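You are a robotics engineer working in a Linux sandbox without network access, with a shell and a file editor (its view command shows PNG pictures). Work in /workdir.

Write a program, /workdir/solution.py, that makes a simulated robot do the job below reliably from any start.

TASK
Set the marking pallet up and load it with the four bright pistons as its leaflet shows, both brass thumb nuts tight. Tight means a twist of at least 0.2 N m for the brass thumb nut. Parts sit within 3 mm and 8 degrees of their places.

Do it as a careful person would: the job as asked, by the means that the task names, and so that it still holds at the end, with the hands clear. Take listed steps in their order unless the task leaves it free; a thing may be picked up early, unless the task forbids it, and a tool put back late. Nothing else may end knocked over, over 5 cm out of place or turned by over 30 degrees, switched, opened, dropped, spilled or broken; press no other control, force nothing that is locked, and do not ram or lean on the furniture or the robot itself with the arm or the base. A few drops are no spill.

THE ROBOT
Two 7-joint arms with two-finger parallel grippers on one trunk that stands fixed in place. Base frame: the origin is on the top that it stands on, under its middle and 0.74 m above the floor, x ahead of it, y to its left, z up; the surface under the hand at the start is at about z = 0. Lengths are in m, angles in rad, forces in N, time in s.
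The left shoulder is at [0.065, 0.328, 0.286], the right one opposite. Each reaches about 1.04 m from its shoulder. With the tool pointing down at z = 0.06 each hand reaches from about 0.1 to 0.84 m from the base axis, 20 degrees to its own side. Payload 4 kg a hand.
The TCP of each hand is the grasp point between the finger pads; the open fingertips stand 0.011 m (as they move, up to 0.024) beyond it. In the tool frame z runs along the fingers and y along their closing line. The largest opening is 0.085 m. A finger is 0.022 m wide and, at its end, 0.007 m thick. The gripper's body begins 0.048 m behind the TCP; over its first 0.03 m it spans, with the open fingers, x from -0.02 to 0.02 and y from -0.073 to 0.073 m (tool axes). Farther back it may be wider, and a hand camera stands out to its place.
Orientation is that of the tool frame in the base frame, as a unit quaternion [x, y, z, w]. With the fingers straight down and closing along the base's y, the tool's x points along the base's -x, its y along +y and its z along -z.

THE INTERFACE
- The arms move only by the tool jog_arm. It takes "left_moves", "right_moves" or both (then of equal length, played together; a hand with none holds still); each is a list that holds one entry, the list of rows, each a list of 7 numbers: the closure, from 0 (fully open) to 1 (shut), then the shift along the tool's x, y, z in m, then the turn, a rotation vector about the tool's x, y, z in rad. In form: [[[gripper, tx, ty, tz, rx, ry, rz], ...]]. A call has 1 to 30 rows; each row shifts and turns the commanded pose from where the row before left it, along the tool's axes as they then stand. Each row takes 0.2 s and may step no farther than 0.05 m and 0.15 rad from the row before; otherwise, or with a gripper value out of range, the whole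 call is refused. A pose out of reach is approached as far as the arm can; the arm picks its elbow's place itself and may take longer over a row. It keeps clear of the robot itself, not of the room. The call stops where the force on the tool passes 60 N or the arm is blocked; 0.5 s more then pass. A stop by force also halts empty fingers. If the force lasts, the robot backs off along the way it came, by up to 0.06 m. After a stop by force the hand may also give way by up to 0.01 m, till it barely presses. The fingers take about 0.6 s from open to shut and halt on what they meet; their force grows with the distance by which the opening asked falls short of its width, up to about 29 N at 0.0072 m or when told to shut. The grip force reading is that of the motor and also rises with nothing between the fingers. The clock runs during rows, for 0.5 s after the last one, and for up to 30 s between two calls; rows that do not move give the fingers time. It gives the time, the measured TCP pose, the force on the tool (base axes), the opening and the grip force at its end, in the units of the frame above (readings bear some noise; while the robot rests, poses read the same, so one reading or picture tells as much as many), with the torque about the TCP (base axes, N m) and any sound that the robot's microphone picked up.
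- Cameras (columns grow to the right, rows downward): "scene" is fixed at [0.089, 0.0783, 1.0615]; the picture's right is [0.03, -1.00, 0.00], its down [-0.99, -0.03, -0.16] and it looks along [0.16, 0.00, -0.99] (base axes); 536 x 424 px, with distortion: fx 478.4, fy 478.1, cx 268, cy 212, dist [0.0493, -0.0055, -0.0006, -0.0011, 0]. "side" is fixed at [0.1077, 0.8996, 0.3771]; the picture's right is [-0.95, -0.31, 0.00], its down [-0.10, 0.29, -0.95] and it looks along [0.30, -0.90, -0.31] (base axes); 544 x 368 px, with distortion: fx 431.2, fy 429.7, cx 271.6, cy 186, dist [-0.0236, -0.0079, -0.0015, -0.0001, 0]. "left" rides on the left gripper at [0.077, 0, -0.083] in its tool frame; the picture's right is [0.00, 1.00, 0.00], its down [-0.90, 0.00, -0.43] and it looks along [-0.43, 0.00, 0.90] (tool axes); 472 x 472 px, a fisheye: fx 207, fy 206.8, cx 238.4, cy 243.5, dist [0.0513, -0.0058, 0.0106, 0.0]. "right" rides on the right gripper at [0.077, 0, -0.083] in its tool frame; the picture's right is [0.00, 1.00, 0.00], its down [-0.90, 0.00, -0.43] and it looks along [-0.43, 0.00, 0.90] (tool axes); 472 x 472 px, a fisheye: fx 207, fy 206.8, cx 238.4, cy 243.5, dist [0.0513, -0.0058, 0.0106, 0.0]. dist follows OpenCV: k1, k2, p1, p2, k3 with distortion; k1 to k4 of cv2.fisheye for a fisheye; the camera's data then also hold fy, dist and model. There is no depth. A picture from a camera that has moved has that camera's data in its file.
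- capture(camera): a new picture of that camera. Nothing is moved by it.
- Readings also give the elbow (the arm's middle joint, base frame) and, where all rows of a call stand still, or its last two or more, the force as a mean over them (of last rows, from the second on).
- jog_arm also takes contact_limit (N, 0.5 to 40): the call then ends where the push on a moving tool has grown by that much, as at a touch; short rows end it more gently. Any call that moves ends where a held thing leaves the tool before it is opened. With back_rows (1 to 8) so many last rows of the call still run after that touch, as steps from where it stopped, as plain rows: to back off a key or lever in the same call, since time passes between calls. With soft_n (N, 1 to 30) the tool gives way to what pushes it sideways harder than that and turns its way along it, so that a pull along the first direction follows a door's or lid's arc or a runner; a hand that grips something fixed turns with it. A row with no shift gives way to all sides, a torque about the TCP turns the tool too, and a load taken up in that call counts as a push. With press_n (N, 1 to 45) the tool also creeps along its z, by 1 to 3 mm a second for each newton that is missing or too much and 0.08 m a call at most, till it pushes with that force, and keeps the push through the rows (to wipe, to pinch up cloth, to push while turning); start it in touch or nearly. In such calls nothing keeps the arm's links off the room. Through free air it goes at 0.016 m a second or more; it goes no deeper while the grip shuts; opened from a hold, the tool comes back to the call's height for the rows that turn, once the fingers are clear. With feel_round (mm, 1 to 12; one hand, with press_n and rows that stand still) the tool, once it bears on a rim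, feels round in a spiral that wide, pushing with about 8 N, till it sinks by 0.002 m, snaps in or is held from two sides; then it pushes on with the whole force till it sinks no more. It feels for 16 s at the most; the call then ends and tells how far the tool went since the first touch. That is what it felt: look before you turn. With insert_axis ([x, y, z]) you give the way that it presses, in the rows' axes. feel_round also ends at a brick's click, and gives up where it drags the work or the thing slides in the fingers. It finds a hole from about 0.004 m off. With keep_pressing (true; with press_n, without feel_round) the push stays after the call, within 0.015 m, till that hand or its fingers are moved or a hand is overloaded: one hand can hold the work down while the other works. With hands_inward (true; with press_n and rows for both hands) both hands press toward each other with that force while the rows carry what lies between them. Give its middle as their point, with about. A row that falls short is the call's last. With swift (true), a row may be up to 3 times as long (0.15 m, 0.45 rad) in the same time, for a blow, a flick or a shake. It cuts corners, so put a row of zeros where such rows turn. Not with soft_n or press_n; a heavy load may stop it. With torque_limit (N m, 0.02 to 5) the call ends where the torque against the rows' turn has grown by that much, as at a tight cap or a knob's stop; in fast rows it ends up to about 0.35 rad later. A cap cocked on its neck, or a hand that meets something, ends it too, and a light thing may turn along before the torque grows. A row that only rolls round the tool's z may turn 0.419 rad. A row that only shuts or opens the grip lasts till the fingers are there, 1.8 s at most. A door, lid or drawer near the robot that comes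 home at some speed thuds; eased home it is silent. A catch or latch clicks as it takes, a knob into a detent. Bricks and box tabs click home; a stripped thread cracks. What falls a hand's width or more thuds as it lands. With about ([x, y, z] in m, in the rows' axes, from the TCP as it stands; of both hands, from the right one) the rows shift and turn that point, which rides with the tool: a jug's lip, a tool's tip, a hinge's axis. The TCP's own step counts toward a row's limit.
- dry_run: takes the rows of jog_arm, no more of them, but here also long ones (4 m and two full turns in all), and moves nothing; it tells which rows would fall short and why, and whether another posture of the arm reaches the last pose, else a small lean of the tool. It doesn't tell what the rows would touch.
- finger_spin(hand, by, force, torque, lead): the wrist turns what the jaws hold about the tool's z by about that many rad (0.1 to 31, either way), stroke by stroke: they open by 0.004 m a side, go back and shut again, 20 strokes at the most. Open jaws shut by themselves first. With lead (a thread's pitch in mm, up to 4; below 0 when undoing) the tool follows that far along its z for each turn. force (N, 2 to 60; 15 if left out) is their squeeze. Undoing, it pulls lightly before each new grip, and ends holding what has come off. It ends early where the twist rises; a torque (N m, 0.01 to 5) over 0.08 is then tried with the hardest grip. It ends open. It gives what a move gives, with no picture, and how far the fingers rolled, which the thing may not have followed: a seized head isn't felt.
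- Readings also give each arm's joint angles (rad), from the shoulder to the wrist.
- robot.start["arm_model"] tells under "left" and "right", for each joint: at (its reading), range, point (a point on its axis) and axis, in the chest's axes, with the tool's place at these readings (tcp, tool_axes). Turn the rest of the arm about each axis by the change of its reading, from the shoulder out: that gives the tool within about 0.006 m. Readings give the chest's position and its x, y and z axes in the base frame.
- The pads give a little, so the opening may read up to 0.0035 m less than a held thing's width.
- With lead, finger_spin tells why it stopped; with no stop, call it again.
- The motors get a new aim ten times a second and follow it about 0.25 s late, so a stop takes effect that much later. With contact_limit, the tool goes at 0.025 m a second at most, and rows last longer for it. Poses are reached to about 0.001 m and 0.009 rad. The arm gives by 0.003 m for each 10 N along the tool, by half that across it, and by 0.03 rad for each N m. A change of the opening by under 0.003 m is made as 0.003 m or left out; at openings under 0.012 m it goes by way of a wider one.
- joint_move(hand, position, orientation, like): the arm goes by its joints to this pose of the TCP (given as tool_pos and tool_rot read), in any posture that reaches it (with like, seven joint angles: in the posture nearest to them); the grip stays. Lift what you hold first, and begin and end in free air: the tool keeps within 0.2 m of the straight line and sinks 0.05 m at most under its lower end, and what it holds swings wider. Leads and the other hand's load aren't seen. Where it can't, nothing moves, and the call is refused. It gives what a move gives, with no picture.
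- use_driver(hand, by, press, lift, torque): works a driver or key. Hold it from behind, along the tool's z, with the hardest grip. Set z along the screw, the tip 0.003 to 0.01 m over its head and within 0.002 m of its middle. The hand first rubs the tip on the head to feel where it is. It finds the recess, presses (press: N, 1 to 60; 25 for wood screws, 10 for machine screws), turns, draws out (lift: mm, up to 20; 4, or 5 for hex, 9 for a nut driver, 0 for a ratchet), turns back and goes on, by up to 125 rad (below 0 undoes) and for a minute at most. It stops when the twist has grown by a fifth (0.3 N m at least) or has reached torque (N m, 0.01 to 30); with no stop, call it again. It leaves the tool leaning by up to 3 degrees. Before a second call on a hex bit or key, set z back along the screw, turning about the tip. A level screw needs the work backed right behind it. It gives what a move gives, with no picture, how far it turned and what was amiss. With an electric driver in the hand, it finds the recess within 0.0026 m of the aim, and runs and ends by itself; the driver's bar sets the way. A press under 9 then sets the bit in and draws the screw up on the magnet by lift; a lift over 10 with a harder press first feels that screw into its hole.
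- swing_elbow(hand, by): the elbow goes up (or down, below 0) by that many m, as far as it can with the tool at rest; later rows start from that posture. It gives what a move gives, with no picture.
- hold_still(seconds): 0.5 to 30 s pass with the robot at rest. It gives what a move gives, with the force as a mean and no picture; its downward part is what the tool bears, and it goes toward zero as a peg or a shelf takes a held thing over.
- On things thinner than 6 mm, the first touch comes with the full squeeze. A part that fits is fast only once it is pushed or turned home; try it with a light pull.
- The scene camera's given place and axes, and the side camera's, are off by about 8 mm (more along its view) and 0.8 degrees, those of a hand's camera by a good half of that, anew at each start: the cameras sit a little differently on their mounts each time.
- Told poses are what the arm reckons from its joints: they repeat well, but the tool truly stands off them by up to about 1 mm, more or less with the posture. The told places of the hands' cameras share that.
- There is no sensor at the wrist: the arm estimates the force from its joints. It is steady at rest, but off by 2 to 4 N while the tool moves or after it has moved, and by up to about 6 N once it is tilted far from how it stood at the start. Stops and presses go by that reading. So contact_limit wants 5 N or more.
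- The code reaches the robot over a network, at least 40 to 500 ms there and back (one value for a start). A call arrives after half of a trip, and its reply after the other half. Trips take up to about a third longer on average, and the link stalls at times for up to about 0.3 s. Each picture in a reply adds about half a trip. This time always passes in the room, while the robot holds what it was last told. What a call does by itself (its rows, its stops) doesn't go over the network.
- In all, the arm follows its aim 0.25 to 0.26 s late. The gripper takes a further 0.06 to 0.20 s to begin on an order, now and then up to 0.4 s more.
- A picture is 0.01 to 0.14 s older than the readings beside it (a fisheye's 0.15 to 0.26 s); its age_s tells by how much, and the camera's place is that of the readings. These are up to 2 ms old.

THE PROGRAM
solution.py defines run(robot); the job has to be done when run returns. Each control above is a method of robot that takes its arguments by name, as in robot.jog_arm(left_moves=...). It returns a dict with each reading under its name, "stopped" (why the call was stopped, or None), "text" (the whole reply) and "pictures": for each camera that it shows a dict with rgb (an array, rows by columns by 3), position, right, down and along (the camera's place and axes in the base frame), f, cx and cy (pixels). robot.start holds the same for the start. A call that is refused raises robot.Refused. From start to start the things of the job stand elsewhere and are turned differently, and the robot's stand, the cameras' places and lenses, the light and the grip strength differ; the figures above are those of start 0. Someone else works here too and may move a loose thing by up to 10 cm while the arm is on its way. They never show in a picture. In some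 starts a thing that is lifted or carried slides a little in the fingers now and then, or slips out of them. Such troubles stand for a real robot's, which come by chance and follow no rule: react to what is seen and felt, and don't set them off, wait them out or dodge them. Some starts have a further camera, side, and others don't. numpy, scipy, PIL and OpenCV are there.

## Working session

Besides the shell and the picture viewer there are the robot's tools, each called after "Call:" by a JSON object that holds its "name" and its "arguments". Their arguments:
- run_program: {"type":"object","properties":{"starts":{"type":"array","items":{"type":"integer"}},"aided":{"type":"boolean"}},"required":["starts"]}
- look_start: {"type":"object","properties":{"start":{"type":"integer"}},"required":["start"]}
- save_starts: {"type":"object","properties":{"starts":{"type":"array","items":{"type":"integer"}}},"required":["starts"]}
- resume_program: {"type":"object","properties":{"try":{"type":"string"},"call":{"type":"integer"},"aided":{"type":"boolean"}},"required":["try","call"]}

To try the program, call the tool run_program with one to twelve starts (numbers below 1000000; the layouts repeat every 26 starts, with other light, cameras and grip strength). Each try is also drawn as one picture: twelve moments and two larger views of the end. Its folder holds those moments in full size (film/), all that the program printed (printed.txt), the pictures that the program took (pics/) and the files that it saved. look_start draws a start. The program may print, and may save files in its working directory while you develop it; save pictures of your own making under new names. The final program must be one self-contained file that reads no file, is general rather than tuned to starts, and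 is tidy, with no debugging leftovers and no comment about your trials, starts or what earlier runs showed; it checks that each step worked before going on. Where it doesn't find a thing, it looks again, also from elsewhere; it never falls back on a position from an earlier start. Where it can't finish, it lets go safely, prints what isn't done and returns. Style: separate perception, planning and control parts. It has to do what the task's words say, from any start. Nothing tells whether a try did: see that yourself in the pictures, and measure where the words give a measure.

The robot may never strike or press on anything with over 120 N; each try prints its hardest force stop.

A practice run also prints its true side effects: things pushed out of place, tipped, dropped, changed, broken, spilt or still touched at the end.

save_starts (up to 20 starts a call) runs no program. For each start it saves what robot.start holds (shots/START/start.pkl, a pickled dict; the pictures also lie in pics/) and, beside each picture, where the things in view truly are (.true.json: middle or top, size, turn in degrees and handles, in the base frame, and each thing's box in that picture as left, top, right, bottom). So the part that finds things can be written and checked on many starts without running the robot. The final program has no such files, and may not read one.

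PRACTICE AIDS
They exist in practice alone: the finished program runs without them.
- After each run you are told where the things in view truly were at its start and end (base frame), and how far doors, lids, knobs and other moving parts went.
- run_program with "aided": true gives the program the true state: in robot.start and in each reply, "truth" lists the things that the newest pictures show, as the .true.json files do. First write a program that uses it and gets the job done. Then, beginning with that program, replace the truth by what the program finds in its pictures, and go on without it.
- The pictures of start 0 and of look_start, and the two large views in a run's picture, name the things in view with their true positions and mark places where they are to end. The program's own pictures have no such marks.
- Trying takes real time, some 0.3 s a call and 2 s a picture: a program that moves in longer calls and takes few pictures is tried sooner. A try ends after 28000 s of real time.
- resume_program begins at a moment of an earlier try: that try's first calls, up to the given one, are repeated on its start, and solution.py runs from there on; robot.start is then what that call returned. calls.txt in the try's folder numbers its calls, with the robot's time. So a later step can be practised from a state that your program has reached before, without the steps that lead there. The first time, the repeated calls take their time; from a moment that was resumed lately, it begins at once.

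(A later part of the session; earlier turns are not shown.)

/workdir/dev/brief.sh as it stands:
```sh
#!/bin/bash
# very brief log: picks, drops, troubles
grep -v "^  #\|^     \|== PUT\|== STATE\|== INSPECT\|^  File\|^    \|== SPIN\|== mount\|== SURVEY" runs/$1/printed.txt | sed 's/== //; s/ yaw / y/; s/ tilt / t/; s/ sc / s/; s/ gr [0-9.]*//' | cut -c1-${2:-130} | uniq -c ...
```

Call:
{"name": "run_program", "arguments": {"starts": [156,159,163,167,171,179]}}

```text
start 156: the program ran to its end; ended at 2622 s after 971 calls; force stops 0; side effects: none; picture: runs/039_start156/film.png
truly, at the start (base frame, m): marking pallet middle [0.34, 0.066, 0.045], turned -91.0 degrees; blue spigot middle [0.179, 0.37, 0.017], turned 161.0 degrees; index pin middle [0.147, 0.205, 0.016], turned 2.0 degrees; wide bright piston middle [0.149, -0.011, 0.023], turned 172.0 degrees; red spigot middle [0.485, 0.141, 0.018], turned -174.0 degrees; index pin middle [0.284, 0.438, 0.016], turned -167.0 degrees; narrow bright piston middle [0.166, -0.241, 0.02], turned 120.0 degrees; red spigot middle [0.31, 0.351, 0.031], turned -1.0 degrees; index pin middle [0.412, 0.431, 0.016], turned 96.0 degrees; narrow bright piston middle [0.334, -0.127, 0.02], turned 110.0 degrees; blue spigot middle [0.144, 0.119, 0.017], turned -123.0 degrees; index pin middle [0.418, -0.143, 0.016], turned -172.0 degrees; wide bright piston middle [0.209, -0.114, 0.023], turned 11.0 degrees; spacer sleeve middle [0.423, 0.373, 0.046], turned -91.0 degrees; spacer sleeve middle [0.422, 0.325, 0.046], turned -91.0 degrees; mask plate middle [0.493, -0.264, 0.013], turned -175.0 degrees
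truly, at the end (base frame, m): marking pallet middle [0.34, 0.066, 0.045], turned -91.0 degrees; blue spigot middle [0.391, 0.025, 0.025], turned 88.0 degrees; index pin middle [0.259, 0.107, 0.024], turned -74.0 degrees; wide bright piston middle [0.301, 0.107, 0.047], turned 89.0 degrees; red spigot middle [0.285, 0.027, 0.029], turned -92.0 degrees; index pin middle [0.257, 0.028, 0.024], turned -99.0 degrees; narrow bright piston middle [0.38, 0.105, 0.051], turned -93.0 degrees; red spigot middle [0.395, 0.104, 0.029], turned 89.0 degrees; index pin middle [0.422, 0.104, 0.024], turned 6.0 degrees; narrow bright piston middle [0.299, 0.027, 0.051], turned 85.0 degrees; blue spigot middle [0.288, 0.107, 0.025], turned -91.0 degrees; index pin middle [0.421, 0.024, 0.024], turned -159.0 degrees; wide bright piston middle [0.379, 0.026, 0.047], turned 86.0 degrees; spacer sleeve middle [0.338, -0.022, 0.044], turned 177.0 degrees; spacer sleeve middle [0.341, 0.154, 0.044], turned -128.0 degrees; mask plate middle [0.34, 0.066, 0.083], turned -91.0 degrees
 l jog_a  [337.1 -21.5 154.6] e[-0.4  0.3  0.3] F[ 0.5 -1.   0.4] op 44.0 t 2415 
  #950 l jog_a {'contact_limit': 9} [337.2 -21.6 111.2] e[-0.3  0.2 -0.1] F[ 0.8 -0.9  1.7] op 44.0 t 2417 
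  #951 l finge {'by': 15.0, 'force': 15, 'torque': 0.32000000000000006, 'lead': 1.25} [338.2 -22.3 108.6] e F[-1.  -0.6  0.6] op 42.0 t 2479 fingers rolled: 14.992 | strokes: 6
  #952 l jog_a  [338.2 -22.3 108.6] e[0. 0. 0.] F[-0.9 -0.4  0.6] op 45.1 t 2480 
  #953 l jog_a {'contact_limit': 9} [337.6 -21.6 108.2] e[ 0.1  0.2 -0.1] F[-0.2 -0.1  0.6] op 45.1 t 2481 
  #954 l finge {'by': 15.0, 'force': 15, 'torque': 0.32000000000000006, 'lead': 1.25} [338.1 -22.1 105.6] e F[0.3 0.3 0.6] op 39.2 t 2543 fingers rolled: 14.992 | strokes: 6
  #955 l jog_a  [338.1 -22.1 105.6] e[0. 0. 0.] F[0.3 0.3 0.6] op 44.0 t 2544 
  #956 l jog_a {'contact_limit': 9} [337.9 -21.7 104.9] e[ 0.4  0.1 -0.4] F[ 0.5 -0.4  0.5] op 44.0 t 2545 
  #957 l finge {'by': 15.0, 'force': 15, 'torque': 0.32000000000000006, 'lead': 1.25} [338.3 -22.2 103.5] e F[ 0.7 -0.8  1.5] op 39.2 t 2596 fingers rolled: 8.238 | strokes: 6 | stopped: the twist at the wrist rose to the torque asked for
  #958 l jog_a  [338.3 -22.2 103.5] e[0. 0. 0.] F[ 0.3 -0.8  2. ] op 26.0 t 2597 
  #959 l jog_a  [338.4 -22.  103.5] e[0.1 0.2 0. ] F[-0.2  0.3  1.7] op 26.0 t 2598 
  #960 l jog_a  [338.4 -22.  103.5] e[0.1 0.2 0. ] F[-1.  -0.1  1.2] op 35.2 t 2599 
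== TWIST 0.460
  #961 l jog_a  [338.3 -22.  103.4] e[ 0.   0.2 -0.1] F[-1.  -0.1  1.3] op 44.0 t 2600 
  #962 l jog_a  [338.  -21.6 153.4] e[-0.3  0.6 -0.1] F[0.1 0.6 0.2] op 44.0 t 2602 
  #963 capture
     seated thumb nut (337.7 -22.9 73.5) yaw -91.2 tilt 0.1 sc 0.83 gr 0.83 S vs release d [1.1 0.3 0. ] r [-0.   0.1 -0. ] vs goal d [1.1 0.3 0. ] r [-0.   0.1 -0. ]
== INSPECT
  #964 l joint  [415.8 -31.6 154.5] e F[ 0.  -0.8  0.7] op 44.0 t 2608 
  #965 l jog_a  [415.8 -31.6 154.6] e[-0.4 -0.2  0.3] F[ 0.  -0.8  0.6] op 85.1 t 2609 
  #966 capture
  #967 l joint  [415.7 164.1 154.5] e F[-0.2 -0.2  1. ] op 85.1 t 2611 
  #968 l jog_a  [415.9 163.7 154.3] e[-0.3 -0.1  0. ] F[-0.1 -0.1  1. ] op 85.1 t 2612 
  #969 capture
     pallet sup 0.90 n 504 d [ 0.3  0.8 -0. ] r [ 0.  -0.2 -0.1]
     pallet sup 0.82 n 438 d [ 0.2  0.2 -0.5] r [-0.1 -0.1 -0. ]
  #970 l joint  [480.6 424.1 320.1] e F[ 0.1 -1.  -0.5] op 85.1 t 2617 
  #971 l joint  [307.5 623.6 496.7] e F[-0.3 -0.4  0.1] op 85.1 t 2622 
The pallet is set up and loaded; both nuts are tight.
real 2504 s cpu 553 s calls 971

start 159: the program ran to its end; ended at 3503 s after 1182 calls; force stops 0; side effects: none; picture: runs/039_start159/film.png
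truly, at the start (base frame, m): marking pallet middle [0.278, 0.596, 0.045], turned 177.0 degrees; blue spigot middle [0.208, 0.905, 0.027], turned -3.0 degrees; index pin middle [0.56, 0.882, 0.016], turned -17.0 degrees; wide bright piston middle [0.117, 0.622, 0.023], turned 108.0 degrees; red spigot middle [0.098, 0.81, 0.018], turned 11.0 degrees; index pin middle [0.128, 0.702, 0.016], turned 110.0 degrees; narrow bright piston middle [0.112, 0.514, 0.02], turned 142.0 degrees; red spigot middle [0.277, 0.899, 0.031], turned -3.0 degrees; index pin middle [0.036, 0.847, 0.016], turned -157.0 degrees; narrow bright piston middle [0.125, 0.423, 0.02], turned 7.0 degrees; blue spigot middle [0.273, 0.804, 0.027], turned -3.0 degrees; index pin middle [0.136, 0.96, 0.016], turned -80.0 degrees; wide bright piston middle [0.162, 0.272, 0.023], turned -95.0 degrees; spacer sleeve middle [0.391, 0.918, 0.046], turned -93.0 degrees; spacer sleeve middle [0.389, 0.87, 0.046], turned -93.0 degrees; mask plate middle [0.326, 0.369, 0.013], turned -3.0 degrees
truly, at the end (base frame, m): marking pallet middle [0.278, 0.596, 0.045], turned 177.0 degrees; blue spigot middle [0.236, 0.545, 0.025], turned -3.0 degrees; index pin middle [0.234, 0.516, 0.024], turned 161.0 degrees; wide bright piston middle [0.236, 0.557, 0.047], turned 177.0 degrees; index pin middle [0.313, 0.512, 0.024], turned 91.0 degrees; narrow bright piston middle [0.316, 0.554, 0.051], turned 172.0 degrees; red spigot middle [0.241, 0.653, 0.029], turned 178.0 degrees; index pin middle [0.322, 0.676, 0.024], turned 159.0 degrees; narrow bright piston middle [0.283, 0.588, 0.038], turned -48.0 degrees; blue spigot middle [0.321, 0.646, 0.025], turned 177.0 degrees; index pin middle [0.242, 0.68,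 0.024], turned -113.0 degrees; wide bright piston middle [0.32, 0.633, 0.047], turned 177.0 degrees; spacer sleeve middle [0.367, 0.591, 0.044], turned 27.0 degrees; spacer sleeve middle [0.19, 0.601, 0.044], turned 60.0 degrees; mask plate middle [0.278, 0.596, 0.083], turned 178.0 degrees; lot tag middle [0.196, 0.685, 0.038], turned -3.0 degrees
[-1.6 -0.6  0.5] op 85.1 t 3284 
  #1161 l jog_a  [190.7 600.2 154.1] e[ 0.3  0.2 -0.2] F[-1.8 -0.8  0.9] op 44.5 t 3285 
  #1162 l jog_a {'contact_limit': 9} [190.5 600.  110.4] e[ 0.1 -0.  -0.9] F[-1.5 -0.9  0.6] op 44.5 t 3287 
  #1163 l finge {'by': 15.0, 'force': 15, 'torque': 0.32000000000000006, 'lead': 1.25} [190.6 599.9 108.5] e F[-1.3  0.6  0. ] op 39.1 t 3351 fingers rolled: 14.137 | strokes: 6
  #1164 l jog_a  [190.6 599.9 108.5] e[0. 0. 0.] F[-1.3  0.5  0. ] op 44.1 t 3352 
  #1165 l jog_a {'contact_limit': 9} [190.6 599.9 108.5] e[ 0.2 -0.1  0.2] F[-1.3  0.6 -0.1] op 44.1 t 3353 
  #1166 l finge {'by': 15.0, 'force': 15, 'torque': 0.32000000000000006, 'lead': 1.25} [190.2 599.9 106. ] e F[-1.8 -0.6  0.7] op 39.1 t 3413 fingers rolled: 12.566 | strokes: 5
  #1167 l jog_a  [190.2 599.9 106. ] e[0. 0. 0.] F[-1.7 -0.6  0.7] op 44.1 t 3414 
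  #1168 l jog_a {'contact_limit': 9} [190.2 599.8 105.1] e[-0.2 -0.2 -0.2] F[-1.6  0.1  1.6] op 44.1 t 3414 
  #1169 l finge {'by': 15.0, 'force': 15, 'torque': 0.32000000000000006, 'lead': 1.25} [190.2 599.6 103.3] e F[-1.4 -1.   0.5] op 39.1 t 3480 fingers rolled: 11.502 | strokes: 6 | stopped: the twist at the wrist rose to the torque asked for
  #1170 l jog_a  [190.2 599.6 103.3] e[0. 0. 0.] F[-0.9 -1.5  0.6] op 25.8 t 3481 
  #1171 l jog_a  [190.1 599.9 103.3] e[-0.1  0.3  0. ] F[-1.  -2.1  0.5] op 25.8 t 3482 
  #1172 l jog_a  [190.1 599.9 103.2] e[-0.1  0.3 -0.1] F[-1.1 -1.7  0.1] op 35.3 t 3483 
== TWIST 0.560
  #1173 l jog_a  [190.1 599.9 103.2] e[-0.1  0.3 -0.1] F[-1.1 -1.7  0. ] op 44.1 t 3484 
  #1174 l jog_a  [190.1 598.5 153.5] e[-0.1 -1.1  0.2] F[-1.3 -0.4  0.6] op 44.1 t 3486 
  #1175 capture
     seated thumb nut (190.2 599.4 73.8) yaw 177.1 tilt 0.1 sc 0.76 gr 0.93 S vs release d [0.2 0.6 0.3] r [-0.1 -0.   0. ] vs goal d [0.2 0.6 0.3] r [-0.1 -0.  -0. ]
== INSPECT
  #1176 l joint  [375.5 672.8 154. ] e F[-0.8 -0.1  1.3] op 44.1 t 3489 
  #1177 l jog_a  [375.6 672.9 154. ] e[-0.3  0.3 -0.3] F[-0.8 -0.1  1.3] op 85.1 t 3490 
  #1178 capture
  #1179 l joint  [180.3 672.9 155. ] e F[-1.3 -0.1  0.9] op 85.1 t 3492 
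  #1180 l jog_a  [180.8 673.  154.8] e[0.2 0.4 0.5] F[-1.2  0.   0.8] op 85.1 t 3493 
  #1181 capture
     pallet sup 0.87 n 492 d [ 0.2  0.1 -0.1] r [0.2 0.1 0. ]
     pallet sup 0.84 n 496 d [-0.1  0.  -0. ] r [ 0.1 -0.1  0. ]
  #1182 l joint  [307.5 623.9 497. ] e F[-1.7  0.6  1.3] op 85.1 t 3503 
The pallet is set up and loaded; both nuts are tight.
real 3303 s cpu 938 s calls 1182

start 163: the program ran to its end; ended at 3124 s after 1389 calls; force stops 0; side effects: none; picture: runs/039_start163/film.png
truly, at the start (base frame, m): marking pallet middle [0.287, 0.07, 0.045], turned -89.0 degrees; blue spigot middle [0.05, 0.209, 0.017], turned -84.0 degrees; index pin middle [0.548, 0.337, 0.016], turned -101.0 degrees; wide bright piston middle [0.098, 0.025, 0.023], turned 175.0 degrees; red spigot middle [0.034, 0.113, 0.018], turned -118.0 degrees; index pin middle [0.457, 0.15, 0.016], turned -116.0 degrees; narrow bright piston middle [0.255, -0.166, 0.02], turned 2.0 degrees; red spigot middle [0.259, 0.411, 0.023], turned 77.0 degrees; index pin middle [0.444, 0.107, 0.016], turned -9.0 degrees; narrow bright piston middle [0.162, -0.209, 0.02], turned -26.0 degrees; blue spigot middle [0.275, 0.251, 0.027], turned 0.0 degrees; index pin middle [0.326, 0.43, 0.016], turned 99.0 degrees; wide bright piston middle [0.194, -0.091, 0.023], turned -90.0 degrees; spacer sleeve middle [0.388, 0.37, 0.046], turned -90.0 degrees; spacer sleeve middle [0.388, 0.322, 0.046], turned -90.0 degrees; mask plate middle [0.407, -0.178, 0.013], turned -90.0 degrees
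truly, at the end (base frame, m): marking pallet middle [0.287, 0.07, 0.045], turned -89.0 degrees; blue spigot middle [0.341, 0.031, 0.025], turned 92.0 degrees; index pin middle [0.206, 0.028, 0.024], turned -174.0 degrees; wide bright piston middle [0.329, 0.031, 0.047], turned -88.0 degrees; red spigot middle [0.234, 0.028, 0.029], turned -89.0 degrees; index pin middle [0.368, 0.112, 0.024], turned -129.0 degrees; narrow bright piston middle [0.326, 0.11, 0.051], turned -86.0 degrees; red spigot middle [0.341, 0.111, 0.029], turned 92.0 degrees; index pin middle [0.204, 0.108, 0.024], turned 157.0 degrees; narrow bright piston middle [0.248, 0.028, 0.051], turned -91.0 degrees; blue spigot middle [0.234, 0.108, 0.025], turned -89.0 degrees; index pin middle [0.37, 0.032, 0.024], turned 114.0 degrees; wide bright piston middle [0.246, 0.108, 0.047], turned -91.0 degrees; spacer sleeve middle [0.29, -0.018, 0.044], turned -148.0 degrees; spacer sleeve middle [0.285, 0.158, 0.044], turned -73.0 degrees; mask plate middle [0.288, 0.07, 0.083], turned -89.0 degrees
1352 l joint  [464.7  28.3 187.8] e F[ 1.6  1.3 -0.1] op 84.7 t 3041 
  #1353 l joint  [ 258.6 -173.3  186.5] e F[ 1.7  1.4 -0.7] op 84.7 t 3044 
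  #1354 l jog_a  [ 258.9 -173.2  186.6] e[ 0.4  0.1 -0.4] F[ 1.6  1.4 -0.6] op 84.7 t 3044 
  #1355 capture
  #1356 l joint  [122.8 -70.2 160.9] e F[ 0.7  1.2 -1.1] op 84.7 t 3049 
  #1357 l jog_a  [122.9 -70.1 160.8] e[ 0.1 -0.1  0.1] F[ 0.7  1.2 -1.1] op 84.7 t 3049 
  #1358 capture
  #1359 l joint  [ 492.8 -142.9  160.5] e F[0.1 1.6 0.5] op 84.7 t 3057 
  #1360 l jog_a  [ 492.6 -143.   160.7] e[-0.6  0.2  0. ] F[0.1 1.6 0.6] op 84.7 t 3057 
  #1361 capture
  #1362 l joint  [481.3 261.  194.8] e F[ 0.1 -0.1 -0.5] op 84.7 t 3062 
  #1363 l joint  [228.5 411.8 160.7] e F[1.  1.2 1.7] op 84.7 t 3067 
  #1364 l jog_a  [228.7 412.  160.6] e[ 0.1  0.2 -0.1] F[0.8 1.2 1.7] op 84.7 t 3068 
  #1365 capture
  #1366 l joint  [145.  188.7 239. ] e F[ 2.3  2.5 -0.7] op 84.7 t 3085 
  #1367 l jog_a  [145.  188.7 239. ] e[0.5 0.6 0.1] F[ 2.4  2.5 -0.7] op 84.7 t 3086 
  #1368 capture
  #1369 l joint  [ 157.  -183.2  160.3] e F[0.5 0.3 0.7] op 84.7 t 3091 
  #1370 l jog_a  [ 156.8 -183.1  161.1] e[-0.   0.1  0.4] F[0.3 0.  0.1] op 84.7 t 3092 
  #1371 capture
  #1372 l joint  [102.7  70.2 160.7] e F[ 0.5 -2.2 -0.3] op 84.7 t 3095 
  #1373 l jog_a  [102.6  70.1 160.6] e[-0.2  0.1 -0.1] F[ 0.6 -2.2 -0.3] op 84.7 t 3096 
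  #1374 capture
  #1375 l joint  [ 63.5 -88.9 173.3] e F[0.9 3.2 1.6] op 84.7 t 3099 
  #1376 l joint  [  31.3 -205.1  123.1] e F[-0.9  2.   2.9] op 84.7 t 3101 
  #1377 l jog_a  [  31.5 -204.9  123.3] e[ 0.   0.4 -0.1] F[-0.9  1.9  2.8] op 84.7 t 3102 
  #1378 capture
  #1379 l joint  [  31.1 -204.7  153.4] e F[-0.4 -0.6  0.4] op 84.7 t 3104 
  #1380 l joint  [   2.2 -152.3  385.1] e F[-0.8 -0.6 -0.1] op 84.7 t 3107 
  #1381 l joint  [ 179.3 -204.3  308. ] e F[-0.8 -0.1  0.8] op 84.7 t 3109 
  #1382 l joint  [ 181.9 -263.9  160.9] e F[-1.6  1.4  2.6] op 84.7 t 3112 
  #1383 l jog_a  [ 181.9 -263.9  160.7] e[ 0.5 -0.2  0. ] F[-1.8  1.2  2.6] op 84.7 t 3112 
  #1384 capture
  #1385 l joint  [ 174.8 -368.5  123.4] e F[0.4 3.1 1.9] op 84.7 t 3116 
  #1386 l jog_a  [ 174.7 -368.6  123.8] e[-0.  -0.1  0.4] F[0.7 3.1 1.8] op 84.7 t 3117 
  #1387 capture
found no thumb nut
== GIVE UP thumb nut
  #1388 l joint  [556.5 202.1 422. ] e F[-0.1  0.1 -1.1] op 84.7 t 3120 
  #1389 l joint  [307.7 623.7 497.3] e F[2.1 0.3 1.7] op 84.7 t 3124 
The pallet is set up and loaded; both nuts are tight.
real 2893 s cpu 736 s calls 1389

start 167: the program ran to its end; ended at 3422 s after 1111 calls; force stops 0; side effects: none; picture: runs/039_start167/film.png
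truly, at the start (base frame, m): marking pallet middle [0.345, 0.26, 0.045], turned -90.0 degrees; blue spigot middle [0.093, 0.506, 0.017], turned -116.0 degrees; index pin middle [0.511, 0.358, 0.016], turned -125.0 degrees; wide bright piston middle [0.23, -0.062, 0.023], turned -28.0 degrees; red spigot middle [0.64, 0.523, 0.018], turned -91.0 degrees; index pin middle [0.195, 0.288, 0.016], turned 86.0 degrees; narrow bright piston middle [0.168, 0.235, 0.02], turned -72.0 degrees; red spigot middle [0.211, 0.422, 0.028], turned 88.0 degrees; index pin middle [0.207, 0.339, 0.016], turned 139.0 degrees; narrow bright piston middle [0.315, -0.041, 0.02], turned -175.0 degrees; blue spigot middle [0.325, 0.451, 0.027], turned 0.0 degrees; index pin middle [0.514, 0.215, 0.016], turned 137.0 degrees; wide bright piston middle [0.223, 0.09, 0.023], turned -39.0 degrees; spacer sleeve middle [0.438, 0.57, 0.046], turned -90.0 degrees; spacer sleeve middle [0.438, 0.522, 0.046], turned -90.0 degrees; mask plate middle [0.457, 0.022, 0.013], turned -90.0 degrees
truly, at the end (base frame, m): marking pallet middle [0.345, 0.26, 0.045], turned -90.0 degrees; blue spigot middle [0.293, 0.3, 0.025], turned -89.0 degrees; index pin middle [0.427, 0.3, 0.024], turned 69.0 degrees; wide bright piston middle [0.306, 0.299, 0.047], turned 92.0 degrees; red spigot middle [0.399, 0.3, 0.029], turned 90.0 degrees; index pin middle [0.263, 0.299, 0.024], turned 87.0 degrees; narrow bright piston middle [0.322, 0.115, 0.022], turned 26.0 degrees; red spigot middle [0.29, 0.22, 0.029], turned -91.0 degrees; index pin middle [0.263, 0.22, 0.024], turned 153.0 degrees; narrow bright piston middle [0.385, 0.3, 0.051], turned 89.0 degrees; blue spigot middle [0.397, 0.22, 0.025], turned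 91.0 degrees; index pin middle [0.426, 0.22, 0.024], turned 108.0 degrees; wide bright piston middle [0.384, 0.22, 0.047], turned 93.0 degrees; spacer sleeve middle [0.344, 0.172, 0.044], turned -150.0 degrees; spacer sleeve middle [0.345, 0.348, 0.044], turned -121.0 degrees; mask plate middle [0.345, 0.259, 0.083], turned -90.0 degrees
 e[-0.5  0.1 -0.6] F[ 0.2 -0.5  2.9] op 44.0 t 3190 
  #1090 l jog_a {'contact_limit': 9} [343.9 172.  110.9] e[-0.2 -0.1 -0.4] F[-0.4 -0.9  2.5] op 44.0 t 3193 
  #1091 l finge {'by': 15.0, 'force': 15, 'torque': 0.32000000000000006, 'lead': 1.25} [344.  171.3 109.3] e F[-1.2  0.7  3.5] op 40.8 t 3254 fingers rolled: 13.963 | strokes: 5
  #1092 l jog_a  [344.  171.3 109.3] e[0. 0. 0.] F[-1.2  0.6  3.5] op 44.8 t 3255 
  #1093 l jog_a {'contact_limit': 9} [343.7 172.1 108.3] e[-0.4  0.   0. ] F[-0.6 -0.7  3.2] op 44.8 t 3256 
  #1094 l finge {'by': 15.0, 'force': 15, 'torque': 0.32000000000000006, 'lead': 1.25} [344.2 171.3 105.7] e F[ 0.2 -0.2  1.9] op 40.8 t 3327 fingers rolled: 14.992 | strokes: 6
  #1095 l jog_a  [344.2 171.3 105.7] e[0. 0. 0.] F[ 0.3 -0.2  2. ] op 44.0 t 3329 
  #1096 l jog_a {'contact_limit': 9} [343.7 172.2 105.9] e[-0.4  0.1  0.6] F[-0.7 -0.7  1.7] op 44.0 t 3329 
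  #1097 l finge {'by': 15.0, 'force': 15, 'torque': 0.32000000000000006, 'lead': 1.25} [344.  171.1 104.3] e F[-0.4 -1.   2.1] op 39.2 t 3382 fingers rolled: 8.796 | strokes: 5 | stopped: the twist at the wrist rose to the torque asked for
  #1098 l jog_a  [344.  171.1 104.4] e[0.  0.  0.1] F[-0.4 -1.1  2. ] op 26.0 t 3384 
  #1099 l jog_a  [344.1 171.2 104.4] e[0.1 0.1 0.1] F[ 0.4 -1.8  3.1] op 26.0 t 3384 
  #1100 l jog_a  [344.1 171.2 104.3] e[0.1 0.1 0. ] F[ 0.8 -0.1  2.5] op 35.2 t 3385 
== TWIST 0.420
  #1101 l jog_a  [344.1 171.2 104.3] e[0.1 0.1 0. ] F[ 0.8 -0.1  2.5] op 44.0 t 3386 
  #1102 l jog_a  [344.5 171.8 154.4] e[0.5 0.7 0.1] F[-0.3 -0.1  1.9] op 44.0 t 3388 
  #1103 capture
     seated thumb nut (343.2 171.7 73.4) yaw -90.0 tilt 0.1 sc 0.85 gr 0.86 S vs release d [ 0.4 -0.9 -0.1] r [ 0.1 -0.1 -0. ] vs goal d [ 0.4 -0.9 -0.1] r [ 0.1 -0.1 -0. ]
== INSPECT
  #1104 l joint  [421.2 162.  154.8] e F[0.3 1.  2.2] op 44.0 t 3392 
  #1105 l jog_a  [421.  162.1 154.6] e[-0.  -0.3  0.3] F[0.2 0.9 2.1] op 85.3 t 3394 
  #1106 capture
  #1107 l joint  [421.3 357.5 154.2] e F[-0.1 -0.5  1.7] op 85.3 t 3410 
  #1108 l jog_a  [421.3 357.5 154.2] e[ 0.3 -0.2 -0.1] F[ 0.  -0.5  1.8] op 85.3 t 3411 
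  #1109 capture
     pallet sup 0.89 n 465 d [ 0.3 -0.4 -0.4] r [ 0.1  0.4 -0.1]
     pallet sup 0.87 n 456 d [-0.1  0.1 -0.2] r [-0.   0.3  0.1]
  #1110 l joint  [439.7 501.5 309.1] e F[-0.4 -0.6  3. ] op 85.3 t 3417 
  #1111 l joint  [308.  623.4 497.8] e F[ 0.7 -1.6  2.4] op 85.3 t 3422 
The pallet is set up and loaded; both nuts are tight.
real 3070 s cpu 832 s calls 1111

start 171: the program ran to its end; ended at 2776 s after 951 calls; force stops 0; side effects: none; picture: runs/039_start171/film.png
truly, at the start (base frame, m): marking pallet middle [0.409, 0.346, 0.045], turned 6.0 degrees; blue spigot middle [0.1, 0.456, 0.017], turned -162.0 degrees; index pin middle [0.243, 0.453, 0.016], turned 34.0 degrees; wide bright piston middle [0.27, 0.167, 0.023], turned -7.0 degrees; red spigot middle [0.573, 0.64, 0.018], turned 121.0 degrees; index pin middle [0.38, 0.72, 0.016], turned 162.0 degrees; narrow bright piston middle [0.152, 0.029, 0.02], turned -33.0 degrees; red spigot middle [0.26, 0.715, 0.02], turned -104.0 degrees; index pin middle [0.401, 0.482, 0.016], turned 148.0 degrees; narrow bright piston middle [0.195, 0.325, 0.02], turned -118.0 degrees; blue spigot middle [0.11, 0.672, 0.017], turned -67.0 degrees; index pin middle [0.262, 0.317, 0.016], turned 107.0 degrees; wide bright piston middle [0.16, 0.146, 0.023], turned 99.0 degrees; spacer sleeve middle [0.438, 0.67, 0.046], turned -90.0 degrees; spacer sleeve middle [0.438, 0.622, 0.046], turned -90.0 degrees; mask plate middle [0.428, 0.1, 0.013], turned -87.0 degrees
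truly, at the end (base frame, m): marking pallet middle [0.409, 0.346, 0.045], turned 6.0 degrees; blue spigot middle [0.444, 0.402, 0.025], turned -174.0 degrees; index pin middle [0.378, 0.26, 0.024], turned -117.0 degrees; wide bright piston middle [0.366, 0.3, 0.048], turned 9.0 degrees; red spigot middle [0.455, 0.296, 0.029], turned 7.0 degrees; index pin middle [0.361, 0.424, 0.024], turned 170.0 degrees; narrow bright piston middle [0.453, 0.31, 0.051], turned -174.0 degrees; red spigot middle [0.364, 0.396, 0.029], turned -174.0 degrees; index pin middle [0.441, 0.431, 0.024], turned 154.0 degrees; narrow bright piston middle [0.366, 0.382, 0.051], turned -174.0 degrees; blue spigot middle [0.375, 0.29, 0.025], turned 8.0 degrees; index pin middle [0.457, 0.269, 0.024], turned -172.0 degrees; wide bright piston middle [0.445, 0.39, 0.047], turned 5.0 degrees; spacer sleeve middle [0.321, 0.338, 0.044], turned -122.0 degrees; spacer sleeve middle [0.496, 0.355, 0.044], turned -113.0 degrees; mask plate middle [0.409, 0.347, 0.084], turned -174.0 degrees
0.5] op 45.1 t 2677 
  #929 l jog_a {'contact_limit': 9} [320.1 337.3 105.2] e[-0.1 -0.1 -0.1] F[2.4 0.9 2.8] op 45.1 t 2678 
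  #930 l finge {'by': 15.0, 'force': 15, 'torque': 0.32000000000000006, 'lead': 1.25} [321.3 336.8 103.8] e F[-0.1  1.4  1. ] op 42.4 t 2718 fingers rolled: 4.451 | strokes: 4 | stopped: it turns too hard, or the strokes slip, at about 0.21 N m
  #931 l jog_a  [321.3 336.8 103.8] e[0. 0. 0.] F[-0.2  1.6  1.4] op 45.1 t 2720 
  #932 l jog_a {'contact_limit': 9} [320.5 337.7 104.9] e[ 0.3  0.3 -0.4] F[1.2 2.3 1.3] op 45.1 t 2721 
  #933 l finge {'by': 15.0, 'force': 15, 'torque': 0.32000000000000006, 'lead': 1.25} [320.4 336.7 105.8] e F[ 1.1 -0.1  2.1] op 39.2 t 2738 fingers rolled: 1.065 | strokes: 2 | stopped: the twist at the wrist rose to the torque asked for
  #934 l jog_a  [320.6 337.1 105.6] e[ 0.2  0.4 -0.2] F[0.9 1.8 2.6] op 39.2 t 2740 
  #935 l jog_a  [320.7 336.2 105.7] e[ 0.3 -0.5 -0.1] F[3.2 0.3 3.4] op 26.7 t 2742 
  #936 l jog_a  [321.  337.  105.4] e[ 0.6  0.3 -0.4] F[ 3.4 -1.3  1.7] op 25.9 t 2743 
  #937 l jog_a  [320.1 337.2 105.2] e[-0.3  0.5 -0.6] F[0.6 1.2 2.9] op 35.1 t 2744 
== TWIST -0.050
  #938 l jog_a  [320.4 336.8 105.3] e[ 0.   0.1 -0.5] F[2.4 0.3 2.1] op 25.9 t 2745 
  #939 l jog_a  [320.6 336.9 105.3] e[ 0.2  0.2 -0.5] F[ 2.7 -0.8  0.9] op 25.9 t 2746 
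  #940 l jog_a  [320.6 336.9 105.2] e[ 0.2  0.2 -0.6] F[2.7 1.  1.5] op 35.1 t 2748 
== TWIST 0.280
  #941 l jog_a  [320.6 336.9 105.2] e[ 0.2  0.2 -0.6] F[2.6 1.1 1.6] op 44.3 t 2749 
  #942 l jog_a  [320.  337.  156.1] e[-0.4  0.3  0.3] F[ 1.7  1.4 -0.4] op 44.3 t 2751 
  #943 capture
     seated thumb nut (320.0 337.1 74.0) yaw 5.8 tilt 0.1 sc 0.86 gr 0.90 S vs release d [-0.2 -0.3  0.5] r [ 0.  -0.1 -0. ] vs goal d [-0.2 -0.3  0.5] r [ 0.  -0.1 -0. ]
== INSPECT
  #944 l joint  [278.3 310.  157. ] e F[-2.1  2.8  1.5] op 44.3 t 2757 
  #945 l joint  [310.1 269.1 154.7] e F[0.8 0.6 0. ] op 44.3 t 2764 
  #946 l jog_a  [310.2 269.1 154.7] e[ 0.  -0.1  0.4] F[0.6 0.6 0.2] op 85.3 t 2765 
  #947 capture
  #948 l joint  [505.3 269.6 153.8] e F[-0.6  0.3  2. ] op 85.3 t 2768 
  #949 l jog_a  [505.1 269.4 154.2] e[-0.3  0.2 -0.1] F[-0.7  0.4  1.9] op 85.3 t 2769 
  #950 capture
     pallet sup 0.87 n 468 d [-0.4  0.6 -0.5] r [-0.2 -0.1 -0. ]
     pallet sup 0.86 n 494 d [ 0.6 -0.1 -0.1] r [-0.1 -0.1 -0.1]
  #951 l joint  [308.5 623.2 497.2] e F[0.3 1.6 2.1] op 85.3 t 2776 
The pallet is set up and loaded; both nuts are tight.
real 2804 s cpu 645 s calls 951

start 179: the program ran to its end; ended at 2684 s after 984 calls; force stops 0; side effects: none; picture: runs/039_start179/film.png
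truly, at the start (base frame, m): marking pallet middle [0.363, 0.055, 0.045], turned -87.0 degrees; blue spigot middle [0.255, 0.348, 0.027], turned 0.0 degrees; index pin middle [0.372, 0.432, 0.016], turned -6.0 degrees; wide bright piston middle [0.142, 0.089, 0.023], turned -92.0 degrees; red spigot middle [0.255, 0.249, 0.031], turned 0.0 degrees; index pin middle [0.211, 0.096, 0.016], turned 59.0 degrees; narrow bright piston middle [0.233, -0.22, 0.02], turned 139.0 degrees; red spigot middle [0.623, 0.347, 0.018], turned 95.0 degrees; index pin middle [0.128, 0.166, 0.016], turned 179.0 degrees; narrow bright piston middle [0.209, -0.126, 0.02], turned 118.0 degrees; blue spigot middle [0.048, 0.206, 0.017], turned -39.0 degrees; index pin middle [0.174, 0.403, 0.016], turned 155.0 degrees; wide bright piston middle [0.184, -0.005, 0.023], turned -173.0 degrees; spacer sleeve middle [0.438, 0.37, 0.046], turned -90.0 degrees; spacer sleeve middle [0.438, 0.322, 0.046], turned -90.0 degrees; mask plate middle [0.457, -0.178, 0.013], turned -90.0 degrees
truly, at the end (base frame, m): marking pallet middle [0.363, 0.055, 0.045], turned -87.0 degrees; blue spigot middle [0.308, 0.091, 0.025], turned -87.0 degrees; wide bright piston middle [0.32, 0.092, 0.047], turned -85.0 degrees; red spigot middle [0.311, 0.012, 0.029], turned -88.0 degrees; index pin middle [0.279, 0.09, 0.024], turned -102.0 degrees; narrow bright piston middle [0.401, 0.097, 0.051], turned -86.0 degrees; red spigot middle [0.415, 0.098, 0.029], turned 93.0 degrees; index pin middle [0.283, 0.01, 0.024], turned 149.0 degrees; narrow bright piston middle [0.325, 0.012, 0.051], turned -85.0 degrees; blue spigot middle [0.418, 0.018, 0.025], turned 93.0 degrees; wide bright piston middle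 [0.406, 0.017, 0.047], turned -86.0 degrees; spacer sleeve middle [0.358, 0.143, 0.044], turned -146.0 degrees; spacer sleeve middle [0.368, -0.034, 0.044], turned -146.0 degrees; mask plate middle [0.363, 0.054, 0.083], turned -87.0 degrees; lot tag middle [0.285, -0.037, 0.038], turned 93.0 degrees; brass thumb nut middle [0.358, 0.142, 0.082], turned -149.0 degrees
68.3 -33.3 154.1] e[-0.   0.2 -0.2] F[-1.6 -1.1 -0.1] op 43.9 t 2473 
  #963 l jog_a {'contact_limit': 9} [368.5 -33.3 111.2] e[ 0.2  0.2 -0.1] F[ 1.3 -1.   0.4] op 43.9 t 2476 
  #964 l finge {'by': 15.0, 'force': 15, 'torque': 0.32000000000000006, 'lead': 1.25} [367.9 -33.2 108.2] e F[-0.8 -1.7  0.2] op 39.1 t 2538 fingers rolled: 14.992 | strokes: 6
  #965 l jog_a  [367.9 -33.2 108.2] e[0. 0. 0.] F[-0.7 -1.6  0.2] op 43.9 t 2539 
  #966 l jog_a {'contact_limit': 9} [368.6 -33.8 107.5] e[ 0.3 -0.3 -0.8] F[-0.2 -1.6  0.5] op 43.9 t 2540 
  #967 l finge {'by': 15.0, 'force': 15, 'torque': 0.32000000000000006, 'lead': 1.25} [367.8 -33.4 105.5] e F[ 0.7 -2.2 -0.8] op 39.1 t 2602 fingers rolled: 14.992 | strokes: 6
  #968 l jog_a  [367.8 -33.4 105.5] e[0. 0. 0.] F[ 0.8 -2.1 -0.7] op 43.9 t 2603 
  #969 l jog_a {'contact_limit': 9} [368.2 -33.1 105.7] e[-0.1  0.4  0.4] F[ 0.9 -2.3 -0.4] op 43.9 t 2604 
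  #970 l finge {'by': 15.0, 'force': 15, 'torque': 0.32000000000000006, 'lead': 1.25} [368.1 -33.3 105.4] e F[-1.4 -0.9  0.6] op 39.1 t 2654 fingers rolled: 7.732 | strokes: 5 | stopped: the twist at the wrist rose to the torque asked for
  #971 l jog_a  [368.1 -33.3 105.4] e[0. 0. 0.] F[-1.7 -0.7  0.5] op 26.0 t 2656 
  #972 l jog_a  [368.2 -33.1 105.4] e[0.1 0.2 0. ] F[-0.8 -2.6  0.8] op 26.0 t 2657 
  #973 l jog_a  [368.  -33.3 105.4] e[-0.1  0.   0. ] F[-0.3 -2.6  0.8] op 35.2 t 2658 
== TWIST 0.570
  #974 l jog_a  [368.  -33.3 105.3] e[-0.1  0.  -0.1] F[-0.2 -2.7  0.6] op 44.4 t 2659 
  #975 l jog_a  [367.9 -33.5 155.6] e[-0.2 -0.2  0.2] F[ 0.5 -2.6  0.9] op 44.4 t 2661 
  #976 capture
     seated thumb nut (368.2 -33.4 73.9) yaw -86.5 tilt 0.1 sc 0.79 gr 0.85 S vs release d [-0.1 -0.1  0.4] r [ 0.1  0.1 -0. ] vs goal d [-0.1 -0.1  0.4] r [0.1 0.1 0. ]
== INSPECT
  #977 l joint  [439.6 -43.2 154.3] e F[-0.5 -1.7  1.2] op 44.4 t 2667 
  #978 l jog_a  [439.7 -43.2 154.4] e[-0.3  0.1  0.1] F[-0.8 -1.7  1.3] op 85.2 t 2669 
  #979 capture
  #980 l joint  [440.5 152.5 155. ] e F[ 0.9 -1.   0.4] op 85.2 t 2672 
  #981 l jog_a  [440.5 152.1 154.5] e[0.5 0.2 0.2] F[ 1.  -1.   0.4] op 85.2 t 2673 
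  #982 capture
     pallet sup 0.86 n 444 d [-0.1  0.   0.2] r [-0.2 -0.1 -0. ]
     pallet sup 0.88 n 427 d [-0.5  0.1  0.1] r [-0.3 -0.   0. ]
  #983 l joint  [492.8 426.7 323.5] e F[-1.  -1.6  0.5] op 85.2 t 2679 
  #984 l joint  [307.4 623.5 497.3] e F[-0.2 -0.9 -0.9] op 85.2 t 2684 
The pallet is set up and loaded; both nuts are tight.
real 2546 s cpu 536 s calls 984
```

```bash
cd /workdir; for s in 156 159 163; do echo "=== $s"; bash dev/brief.sh 039_start$s 125 | grep -v "^TWIST\|^real" | awk '/^DROP/{k=1} k>0{print} /^PICK/{ if($0 ~ / goal /) k=0 }' | sed 's/narrow piston/np/g; s/wide piston/wp/g; s/index pin/pin/g; s/spacer sleeve/slv/g; s/thumb nut/nut/g; s/ left cost/ c/; s/\.[0-9]\b//g' | grep -v "slipped out"; done
```

```text
=== 156
DROP red spigot (397 121 130) y87 t4 on pallet [-61.  59. 157.]
PICK red spigot (408 108 30) y91 t28 s0.84 L c 1 pitch 8 grip 0 goal 0.2s
DROP pin (398 134 136) y0 t1 on pallet [-71.  59. 146.]
PICK pin (430 130 25) y81 t70 s0.91 S c 3 pitch 40 grip 0 goal 5.2s
DROP wp (338 13 120) y91 t8 on pallet [ 50.   4. 152.]
PICK wp (148 -10 -0) y-8 t0 s1.12 S bore 5 c 1 pitch 8 grip 0 goal 1.1s
DROP np (306 -29 120) y-88 t10 on pallet [ 92. -23. 145.]
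PICK np (297 -36 18) y-84 t0 s1.05 S bore 1 c 0 pitch 8 grip 0 goal 0.6s
DROP np (344 75 119) y88 t5 on pallet [-10.   0. 146.]
PICK np (343 73 18) y91 t0 s1.04 S bore 0 c 1 pitch 8 grip 0 goal 2.2s
DROP key (269 16 120) y88 t4 on pallet [ 54. -71. 148.]
PICK key (250 -96 3) y3 t90 s1.15 S c 14 pitch 60 grip 1 STAGE0 6.9s
PICK key (249 -86 4) y7 t91 s0.91 L c 15 pitch 60 grip 1 STAGE0 6.5s
PICK key (439 -100 0) y135 t0 s0.95 S c 0 pitch 0 grip 0 goal 0.5s
DROP slv (364 220 120) y-32 t6 on pallet [-155.   28.  158.]
PICK slv (366 220 20) y0 t0 s1.07 S c 0 pitch 0 grip 0 goal 0.6s
DROP nut (354 178 119) y-51 t2 on pallet [-112.   14.  132.]
PICK nut (468 317 20) y0 t0 s0.79 S c 0 pitch 0 grip 0 goal 0.5s
=== 159
DROP red spigot (240 665 130) y178 t7 on pallet [ 36. -65. 156.]
PICK red spigot (236 683 28) y171 t34 s0.90 L c 2 pitch 0 grip 0 goal 3.6s
DROP pin (273 685 135) y-38 t3 on pallet [  8. -89. 145.]
PICK pin (270 687 34) y0 t0 s0.89 S c 0 pitch 0 grip 0 goal 0.7s
DROP wp (195 585 119) y-4 t3 on pallet [ 82.  16. 151.]
PICK wp (127 549 25) y22 t90 s0.97 S bore 0 c 14 pitch 90 grip 3 STAGE90 120.0s
PICK wp (501 366 27) y15 t92 s0.90 L bore 0 c 6 pitch 50 grip 0 STAGE0 7.9s
PICK wp (161 271 -0) y-91 t0 s1.09 S bore 0 c 3 pitch 30 grip 0 goal 6.8s
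DROP np (247 618 119) y-8 t6 on pallet [ 28. -25. 145.]
PICK np (92 504 0) y-37 t0 s0.82 S bore 4 c 1 pitch 22 grip 0 goal 2.2s
DROP key (246 690 119) y-179 t1 on pallet [ 36. -94. 148.]
NOWAY key (256 708 3) y-131 t89 s1.07 L
SQUEEZE key (256 708 3) y-131 t89 s1.07 L (241 721 26) yaw 0 tilt 180 w 46 cost 0
SQUEEZE key (256 708 3) y-131 t89 s1.07 L None
found no way to bring the key to its place
NOWAY key (253 708 6) y-136 t94 s0.90 L
SQUEEZE key (253 708 6) y-136 t94 s0.90 L (240 722 26) yaw 0 tilt 180 w 48 cost 0
SQUEEZE key (253 708 6) y-136 t94 s0.90 L None
found no way to bring the key to its place
NOWAY key (258 708 4) y-138 t86 s0.92 L
SQUEEZE key (258 708 4) y-138 t86 s0.92 L (244 719 28) yaw -75 tilt 165 w 42 cost 0
SQUEEZE key (258 708 4) y-138 t86 s0.92 L None
found no way to bring the key to its place
PICK key (254 705 3) y-138 t84 s0.90 L c 16 pitch 72 grip 1 STAGE0 3.0s
PICK key (499 330 0) y133 t0 s0.95 S c 0 pitch 0 grip 0 goal 0.4s
DROP slv (368 644 120) y117 t6 on pallet [-91. -48. 159.]
PICK slv (369 643 18) y0 t0 s0.81 S c 0 pitch 0 grip 0 goal 0.6s
DROP nut (391 576 120) y-17 t7 on pallet [-112.   10.  133.]
PICK nut (436 858 20) y-0 t0 s0.89 S c 0 pitch 0 grip 0 goal 0.7s
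=== 163
DROP red spigot (315 138 130) y90 t3 on pallet [-63.  31. 157.]
PICK red spigot (319 151 29) y88 t29 s0.81 L c 2 pitch 8 grip 0 goal 0.5s
DROP pin (411 98 136) y-62 t3 on pallet [-27. 126. 146.]
PICK pin (457 150 16) y0 t0 s1.08 S c 0 pitch 0 grip 0 goal 0.7s
DROP wp (317 21 119) y-89 t5 on pallet [ 52.  31. 151.]
PICK pin (368 33 34) y-0 t0 s0.89 S c 0 pitch 0 grip 0 goal 0.8s
DROP np (251 -1 119) y-94 t1 on pallet [ 73. -34. 145.]
PICK np (255 -165 -0) y2 t0 s0.95 S bore 0 c 0 pitch 8 grip 0 goal 0.6s
DROP np (302 52 119) y-91 t5 on pallet [ 22.  15. 146.]
NOWAY np (317 67 33) y-122 t87 s0.85 L bore 0
      2 SQUEEZE np (317 67 33) y-122 t87 s0.85 L bore 0 None
found no way to bring the np to its place
PICK np (318 62 40) y-123 t92 s0.85 S bore 0 c 10 pitch 90 grip 0 STAGE92 125.8s
PICK np (232 -119 22) y89 t89 s0.98 L bore 0 c 6 pitch 50 grip 0 STAGE0 7.4s
PICK np (272 -119 0) y-19 t0 s0.79 S bore 2 c 0 pitch 8 grip 0 goal 0.5s
DROP key (209 -2 120) y92 t1 on pallet [ 71. -78. 148.]
PICK key (258 -1 25) y-33 t94 s0.83 L c 12 pitch 60 grip 1 STAGE0 6.0s
PICK key (269 -92 3) y-76 t90 s1.12 S c 12 pitch 40 grip 1 goal 3.6s
DROP slv (296 186 119) y-57 t2 on pallet [-115.   14.  159.]
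PICK slv (388 322 20) y0 t0 s1.07 S c 0 pitch 0 grip 0 goal 0.6s
DROP nut (334 195 120) y-68 t5 on pallet [-125.   47.  132.]
PICK nut (435 314 20) y-2 t0 s0.83 S c 0 pitch 0 grip 0 goal 0.7s
```

```bash
cd /workdir; cat > dev/dr.sh <<'EOF'
#!/bin/bash
# compact log of a forced-drop run from the first piston on
bash dev/brief.sh $1 125 | grep -v "^TWIST\|^real\|slipped out" | sed -n "/${2:-wide piston}/,\$p" | sed 's/narrow piston/np/g; s/wide piston/wp/g; s/index pin/pin/g; s/spacer sleeve/slv/g; s/thumb nut/nut/g; s/ left cost/ c/; s/ on pallet.*//; s/ bore [-0-9.]*//' | sed -E 's/([0-9]{2,})\.[0-9]\b/\1/g' | uniq -c | sed 's/^ *1 //'
EOF
for s in 167 171 179; do echo "=== $s"; bash dev/dr.sh 039_start$s "DROP" | grep -v "goal" ; done; echo; bash dev/dr.sh 039_start159 "DROP narrow" | head -8;  bash dev/dr.sh 039_start163 "DROP thumb"
```

```text
=== 167
DROP red spigot (399 336 129) y90 t0.6
DROP pin (460 332 135) y-151 t1.0
DROP wp (364 212 120) y-86 t1.7
PICK wp (364 214 42) y-66 t74 s0.87 S c 10 pitch 40 grip 0 STAGE0 19.8s
DROP np (314 174 120) y-92 t4.6
the np is not where it was seen
DROP np (296 219 119) y-84 t4.9
PICK np (163 156 39) y-125 t179 s0.69 L c 11 pitch 135 grip 0 STAGE90 130.1s
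PICK np (348 -29 21) y30 t90 s0.66 L c 6.3 pitch 50 grip 0 STAGE0 8.2s
      2 found no np
GIVE UP np
DROP key (279 174 120) y89 t7.4
PICK key (243 157 6.9) y-162 t42 s0.78 L right cost 19 pitch 90 grip 0 STAGE43 48.5s
found no way for the arm to the key
the key is not where it was seen
the key is not where it was seen
the key is not where it was seen
PICK key (261 182 53) y-95 t132 s0.75 L right cost 42 pitch 135 grip 0 STAGE132 35.6s
the key is in its place already
DROP slv (385 407 119) y-26 t4.8
the key is not where it was seen
the key is not where it was seen
the key is not where it was seen
the key is not where it was seen
the key is not where it was seen
the key is in its place already
DROP nut (365 372 120) y-40 t6.7
The pallet is set up and loaded; both nuts are tight.
=== 171
DROP red spigot (469 337 129) y12 t3.3
DROP pin (376 441 135) y64 t3.6
PICK pin (392 422 24) y33 t90 s0.87 S c 10 pitch 90 grip 0 STAGE90 50.7s
DROP wp (343 259 119) y9.3 t2.5
DROP np (446 306 120) y2.4 t5.6
PICK np (461 228 21) y-86 t90 s1.25 S c 8.0 pitch 60 grip 0 STAGE0 10.2s
DROP np (381 349 119) y-175 t3.3
PICK np (410 355 40) y46 t89 s0.93 L c 12 pitch 90 grip 0 STAGE89 138.5s
PICK np (252 102 22) y135 t89 s1.15 L c 6.1 pitch 50 grip 0 STAGE0 7.6s
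DROP key (502 293 120) y14 t5.2
NOWAY key (525 391 3.0) y1.4 t90 s0.82 S
      2 SQUEEZE key (525 391 3.0) y1.4 t90 s0.82 S None
found no way to bring the key to its place
NOWAY key (526 391 10) y-2.7 t95 s0.75 L
      2 SQUEEZE key (526 391 10) y-2.7 t95 s0.75 L None
found no way to bring the key to its place
the key is not where it was seen
NOWAY key (526 391 6.7) y5.2 t90 s0.94 L
      2 SQUEEZE key (526 391 6.7) y5.2 t90 s0.94 L None
found no way to bring the key to its place
the key is not where it was seen
NOWAY key (526 391 6.3) y15 t90 s0.88 L
      2 SQUEEZE key (526 391 6.3) y15 t90 s0.88 L None
found no way to bring the key to its place
NOWAY key (526 391 6.3) y15 t89 s0.72 L
      2 SQUEEZE key (526 391 6.3) y15 t89 s0.72 L None
found no way to bring the key to its place
NOWAY key (526 393 23) y2.2 t105 s0.78 L
      2 SQUEEZE key (526 393 23) y2.2 t105 s0.78 L None
found no way to bring the key to its place
NOWAY key (526 391 3.0) y0.4 t90 s0.71 S
      2 SQUEEZE key (526 391 3.0) y0.4 t90 s0.71 S None
found no way to bring the key to its place
the key is not where it was seen
PICK key (525 351 7.1) y-5.6 t36 s0.75 L c 8.1 pitch 40 grip 0 STAGE0 6.5s
the key is not where it was seen
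NOWAY key (526 392 6.4) y-161 t88 s0.83 L
      2 SQUEEZE key (526 392 6.4) y-161 t88 s0.83 L None
found no way to bring the key to its place
GIVE UP key
DROP slv (482 387 120) y-36 t6.4
what was taken for a slv does not look like one from near
DROP nut (501 381 119) y-63 t4.0
The pallet is set up and loaded; both nuts are tight.
=== 179
DROP red spigot (436 118 129) y89 t4.2
DROP pin (274 30 136) y-123 t5.2
PICK pin (270 73 33) y13 t180 s0.90 S c 14 pitch 122 grip 0 STAGE90 42.5s
DROP wp (378 1.5 120) y-85 t2.9
PICK wp (387 9.0 42) y-64 t72 s0.84 L c 10 pitch 30 grip 0 STAGE0 22.5s
DROP np (309 -5.9 119) y-78 t4.3
the np is not where it was seen
PICK np (85 -134 21) y-172 t90 s1.03 S c 10 pitch 60 grip 0 STAGE0 12.1s
DROP np (315 -3.3 119) y-88 t4.5
PICK np (234 -154 38) y0.0 t180 s1.06 S c 11 pitch 135 grip 0 STAGE90 118.6s
PICK np (330 -131 23) y29 t92 s1.00 L c 6.4 pitch 50 grip 0 STAGE0 7.1s
DROP key (314 -9.8 120) y92 t2.9
DROP slv (370 205 119) y-56 t1.4
DROP nut (375 186 119) y-37 t3.9
PICK nut (403 176 13) y103 t90 s0.75 S c 15 pitch 90 grip 1 STAGE90 37.3s
The pallet is set up and loaded; both nuts are tight.

DROP np (247 618 119) y-8.6 t6.8
PICK np (92 504 0.0) y-37 t0.0 s0.82 S c 1.4 pitch 22 grip 0 goal 2.2s
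      3 found no np
GIVE UP np
PICK key (407 789 20) y86 t0.0 s0.94 S c 0.5 pitch 0 grip 0 goal 1.2s
DROP key (246 690 119) y-179 t1.1
NOWAY key (256 708 3.3) y-131 t89 s1.07 L
SQUEEZE key (256 708 3.3) y-131 t89 s1.07 L (241 721 26) yaw 0.0 tilt 180 w 46 cost 0.3
DROP nut (334 195 120) y-68 t5.9
PICK nut (435 314 20) y-2.8 t0.0 s0.83 S c 0.8 pitch 0 grip 0 goal 0.7s
NOWAY nut (362 198 13) y-7.9 t90 s0.80 S
      2 SQUEEZE nut (362 198 13) y-7.9 t90 s0.80 S None
found no way to bring the nut to its place
found no nut
NOWAY nut (356 192 4.9) y-67 t45 s0.56 S
      2 SQUEEZE nut (356 192 4.9) y-67 t45 s0.56 S None
found no way to bring the nut to its place
      2 found no nut
GIVE UP nut
The pallet is set up and loaded; both nuts are tight.
```

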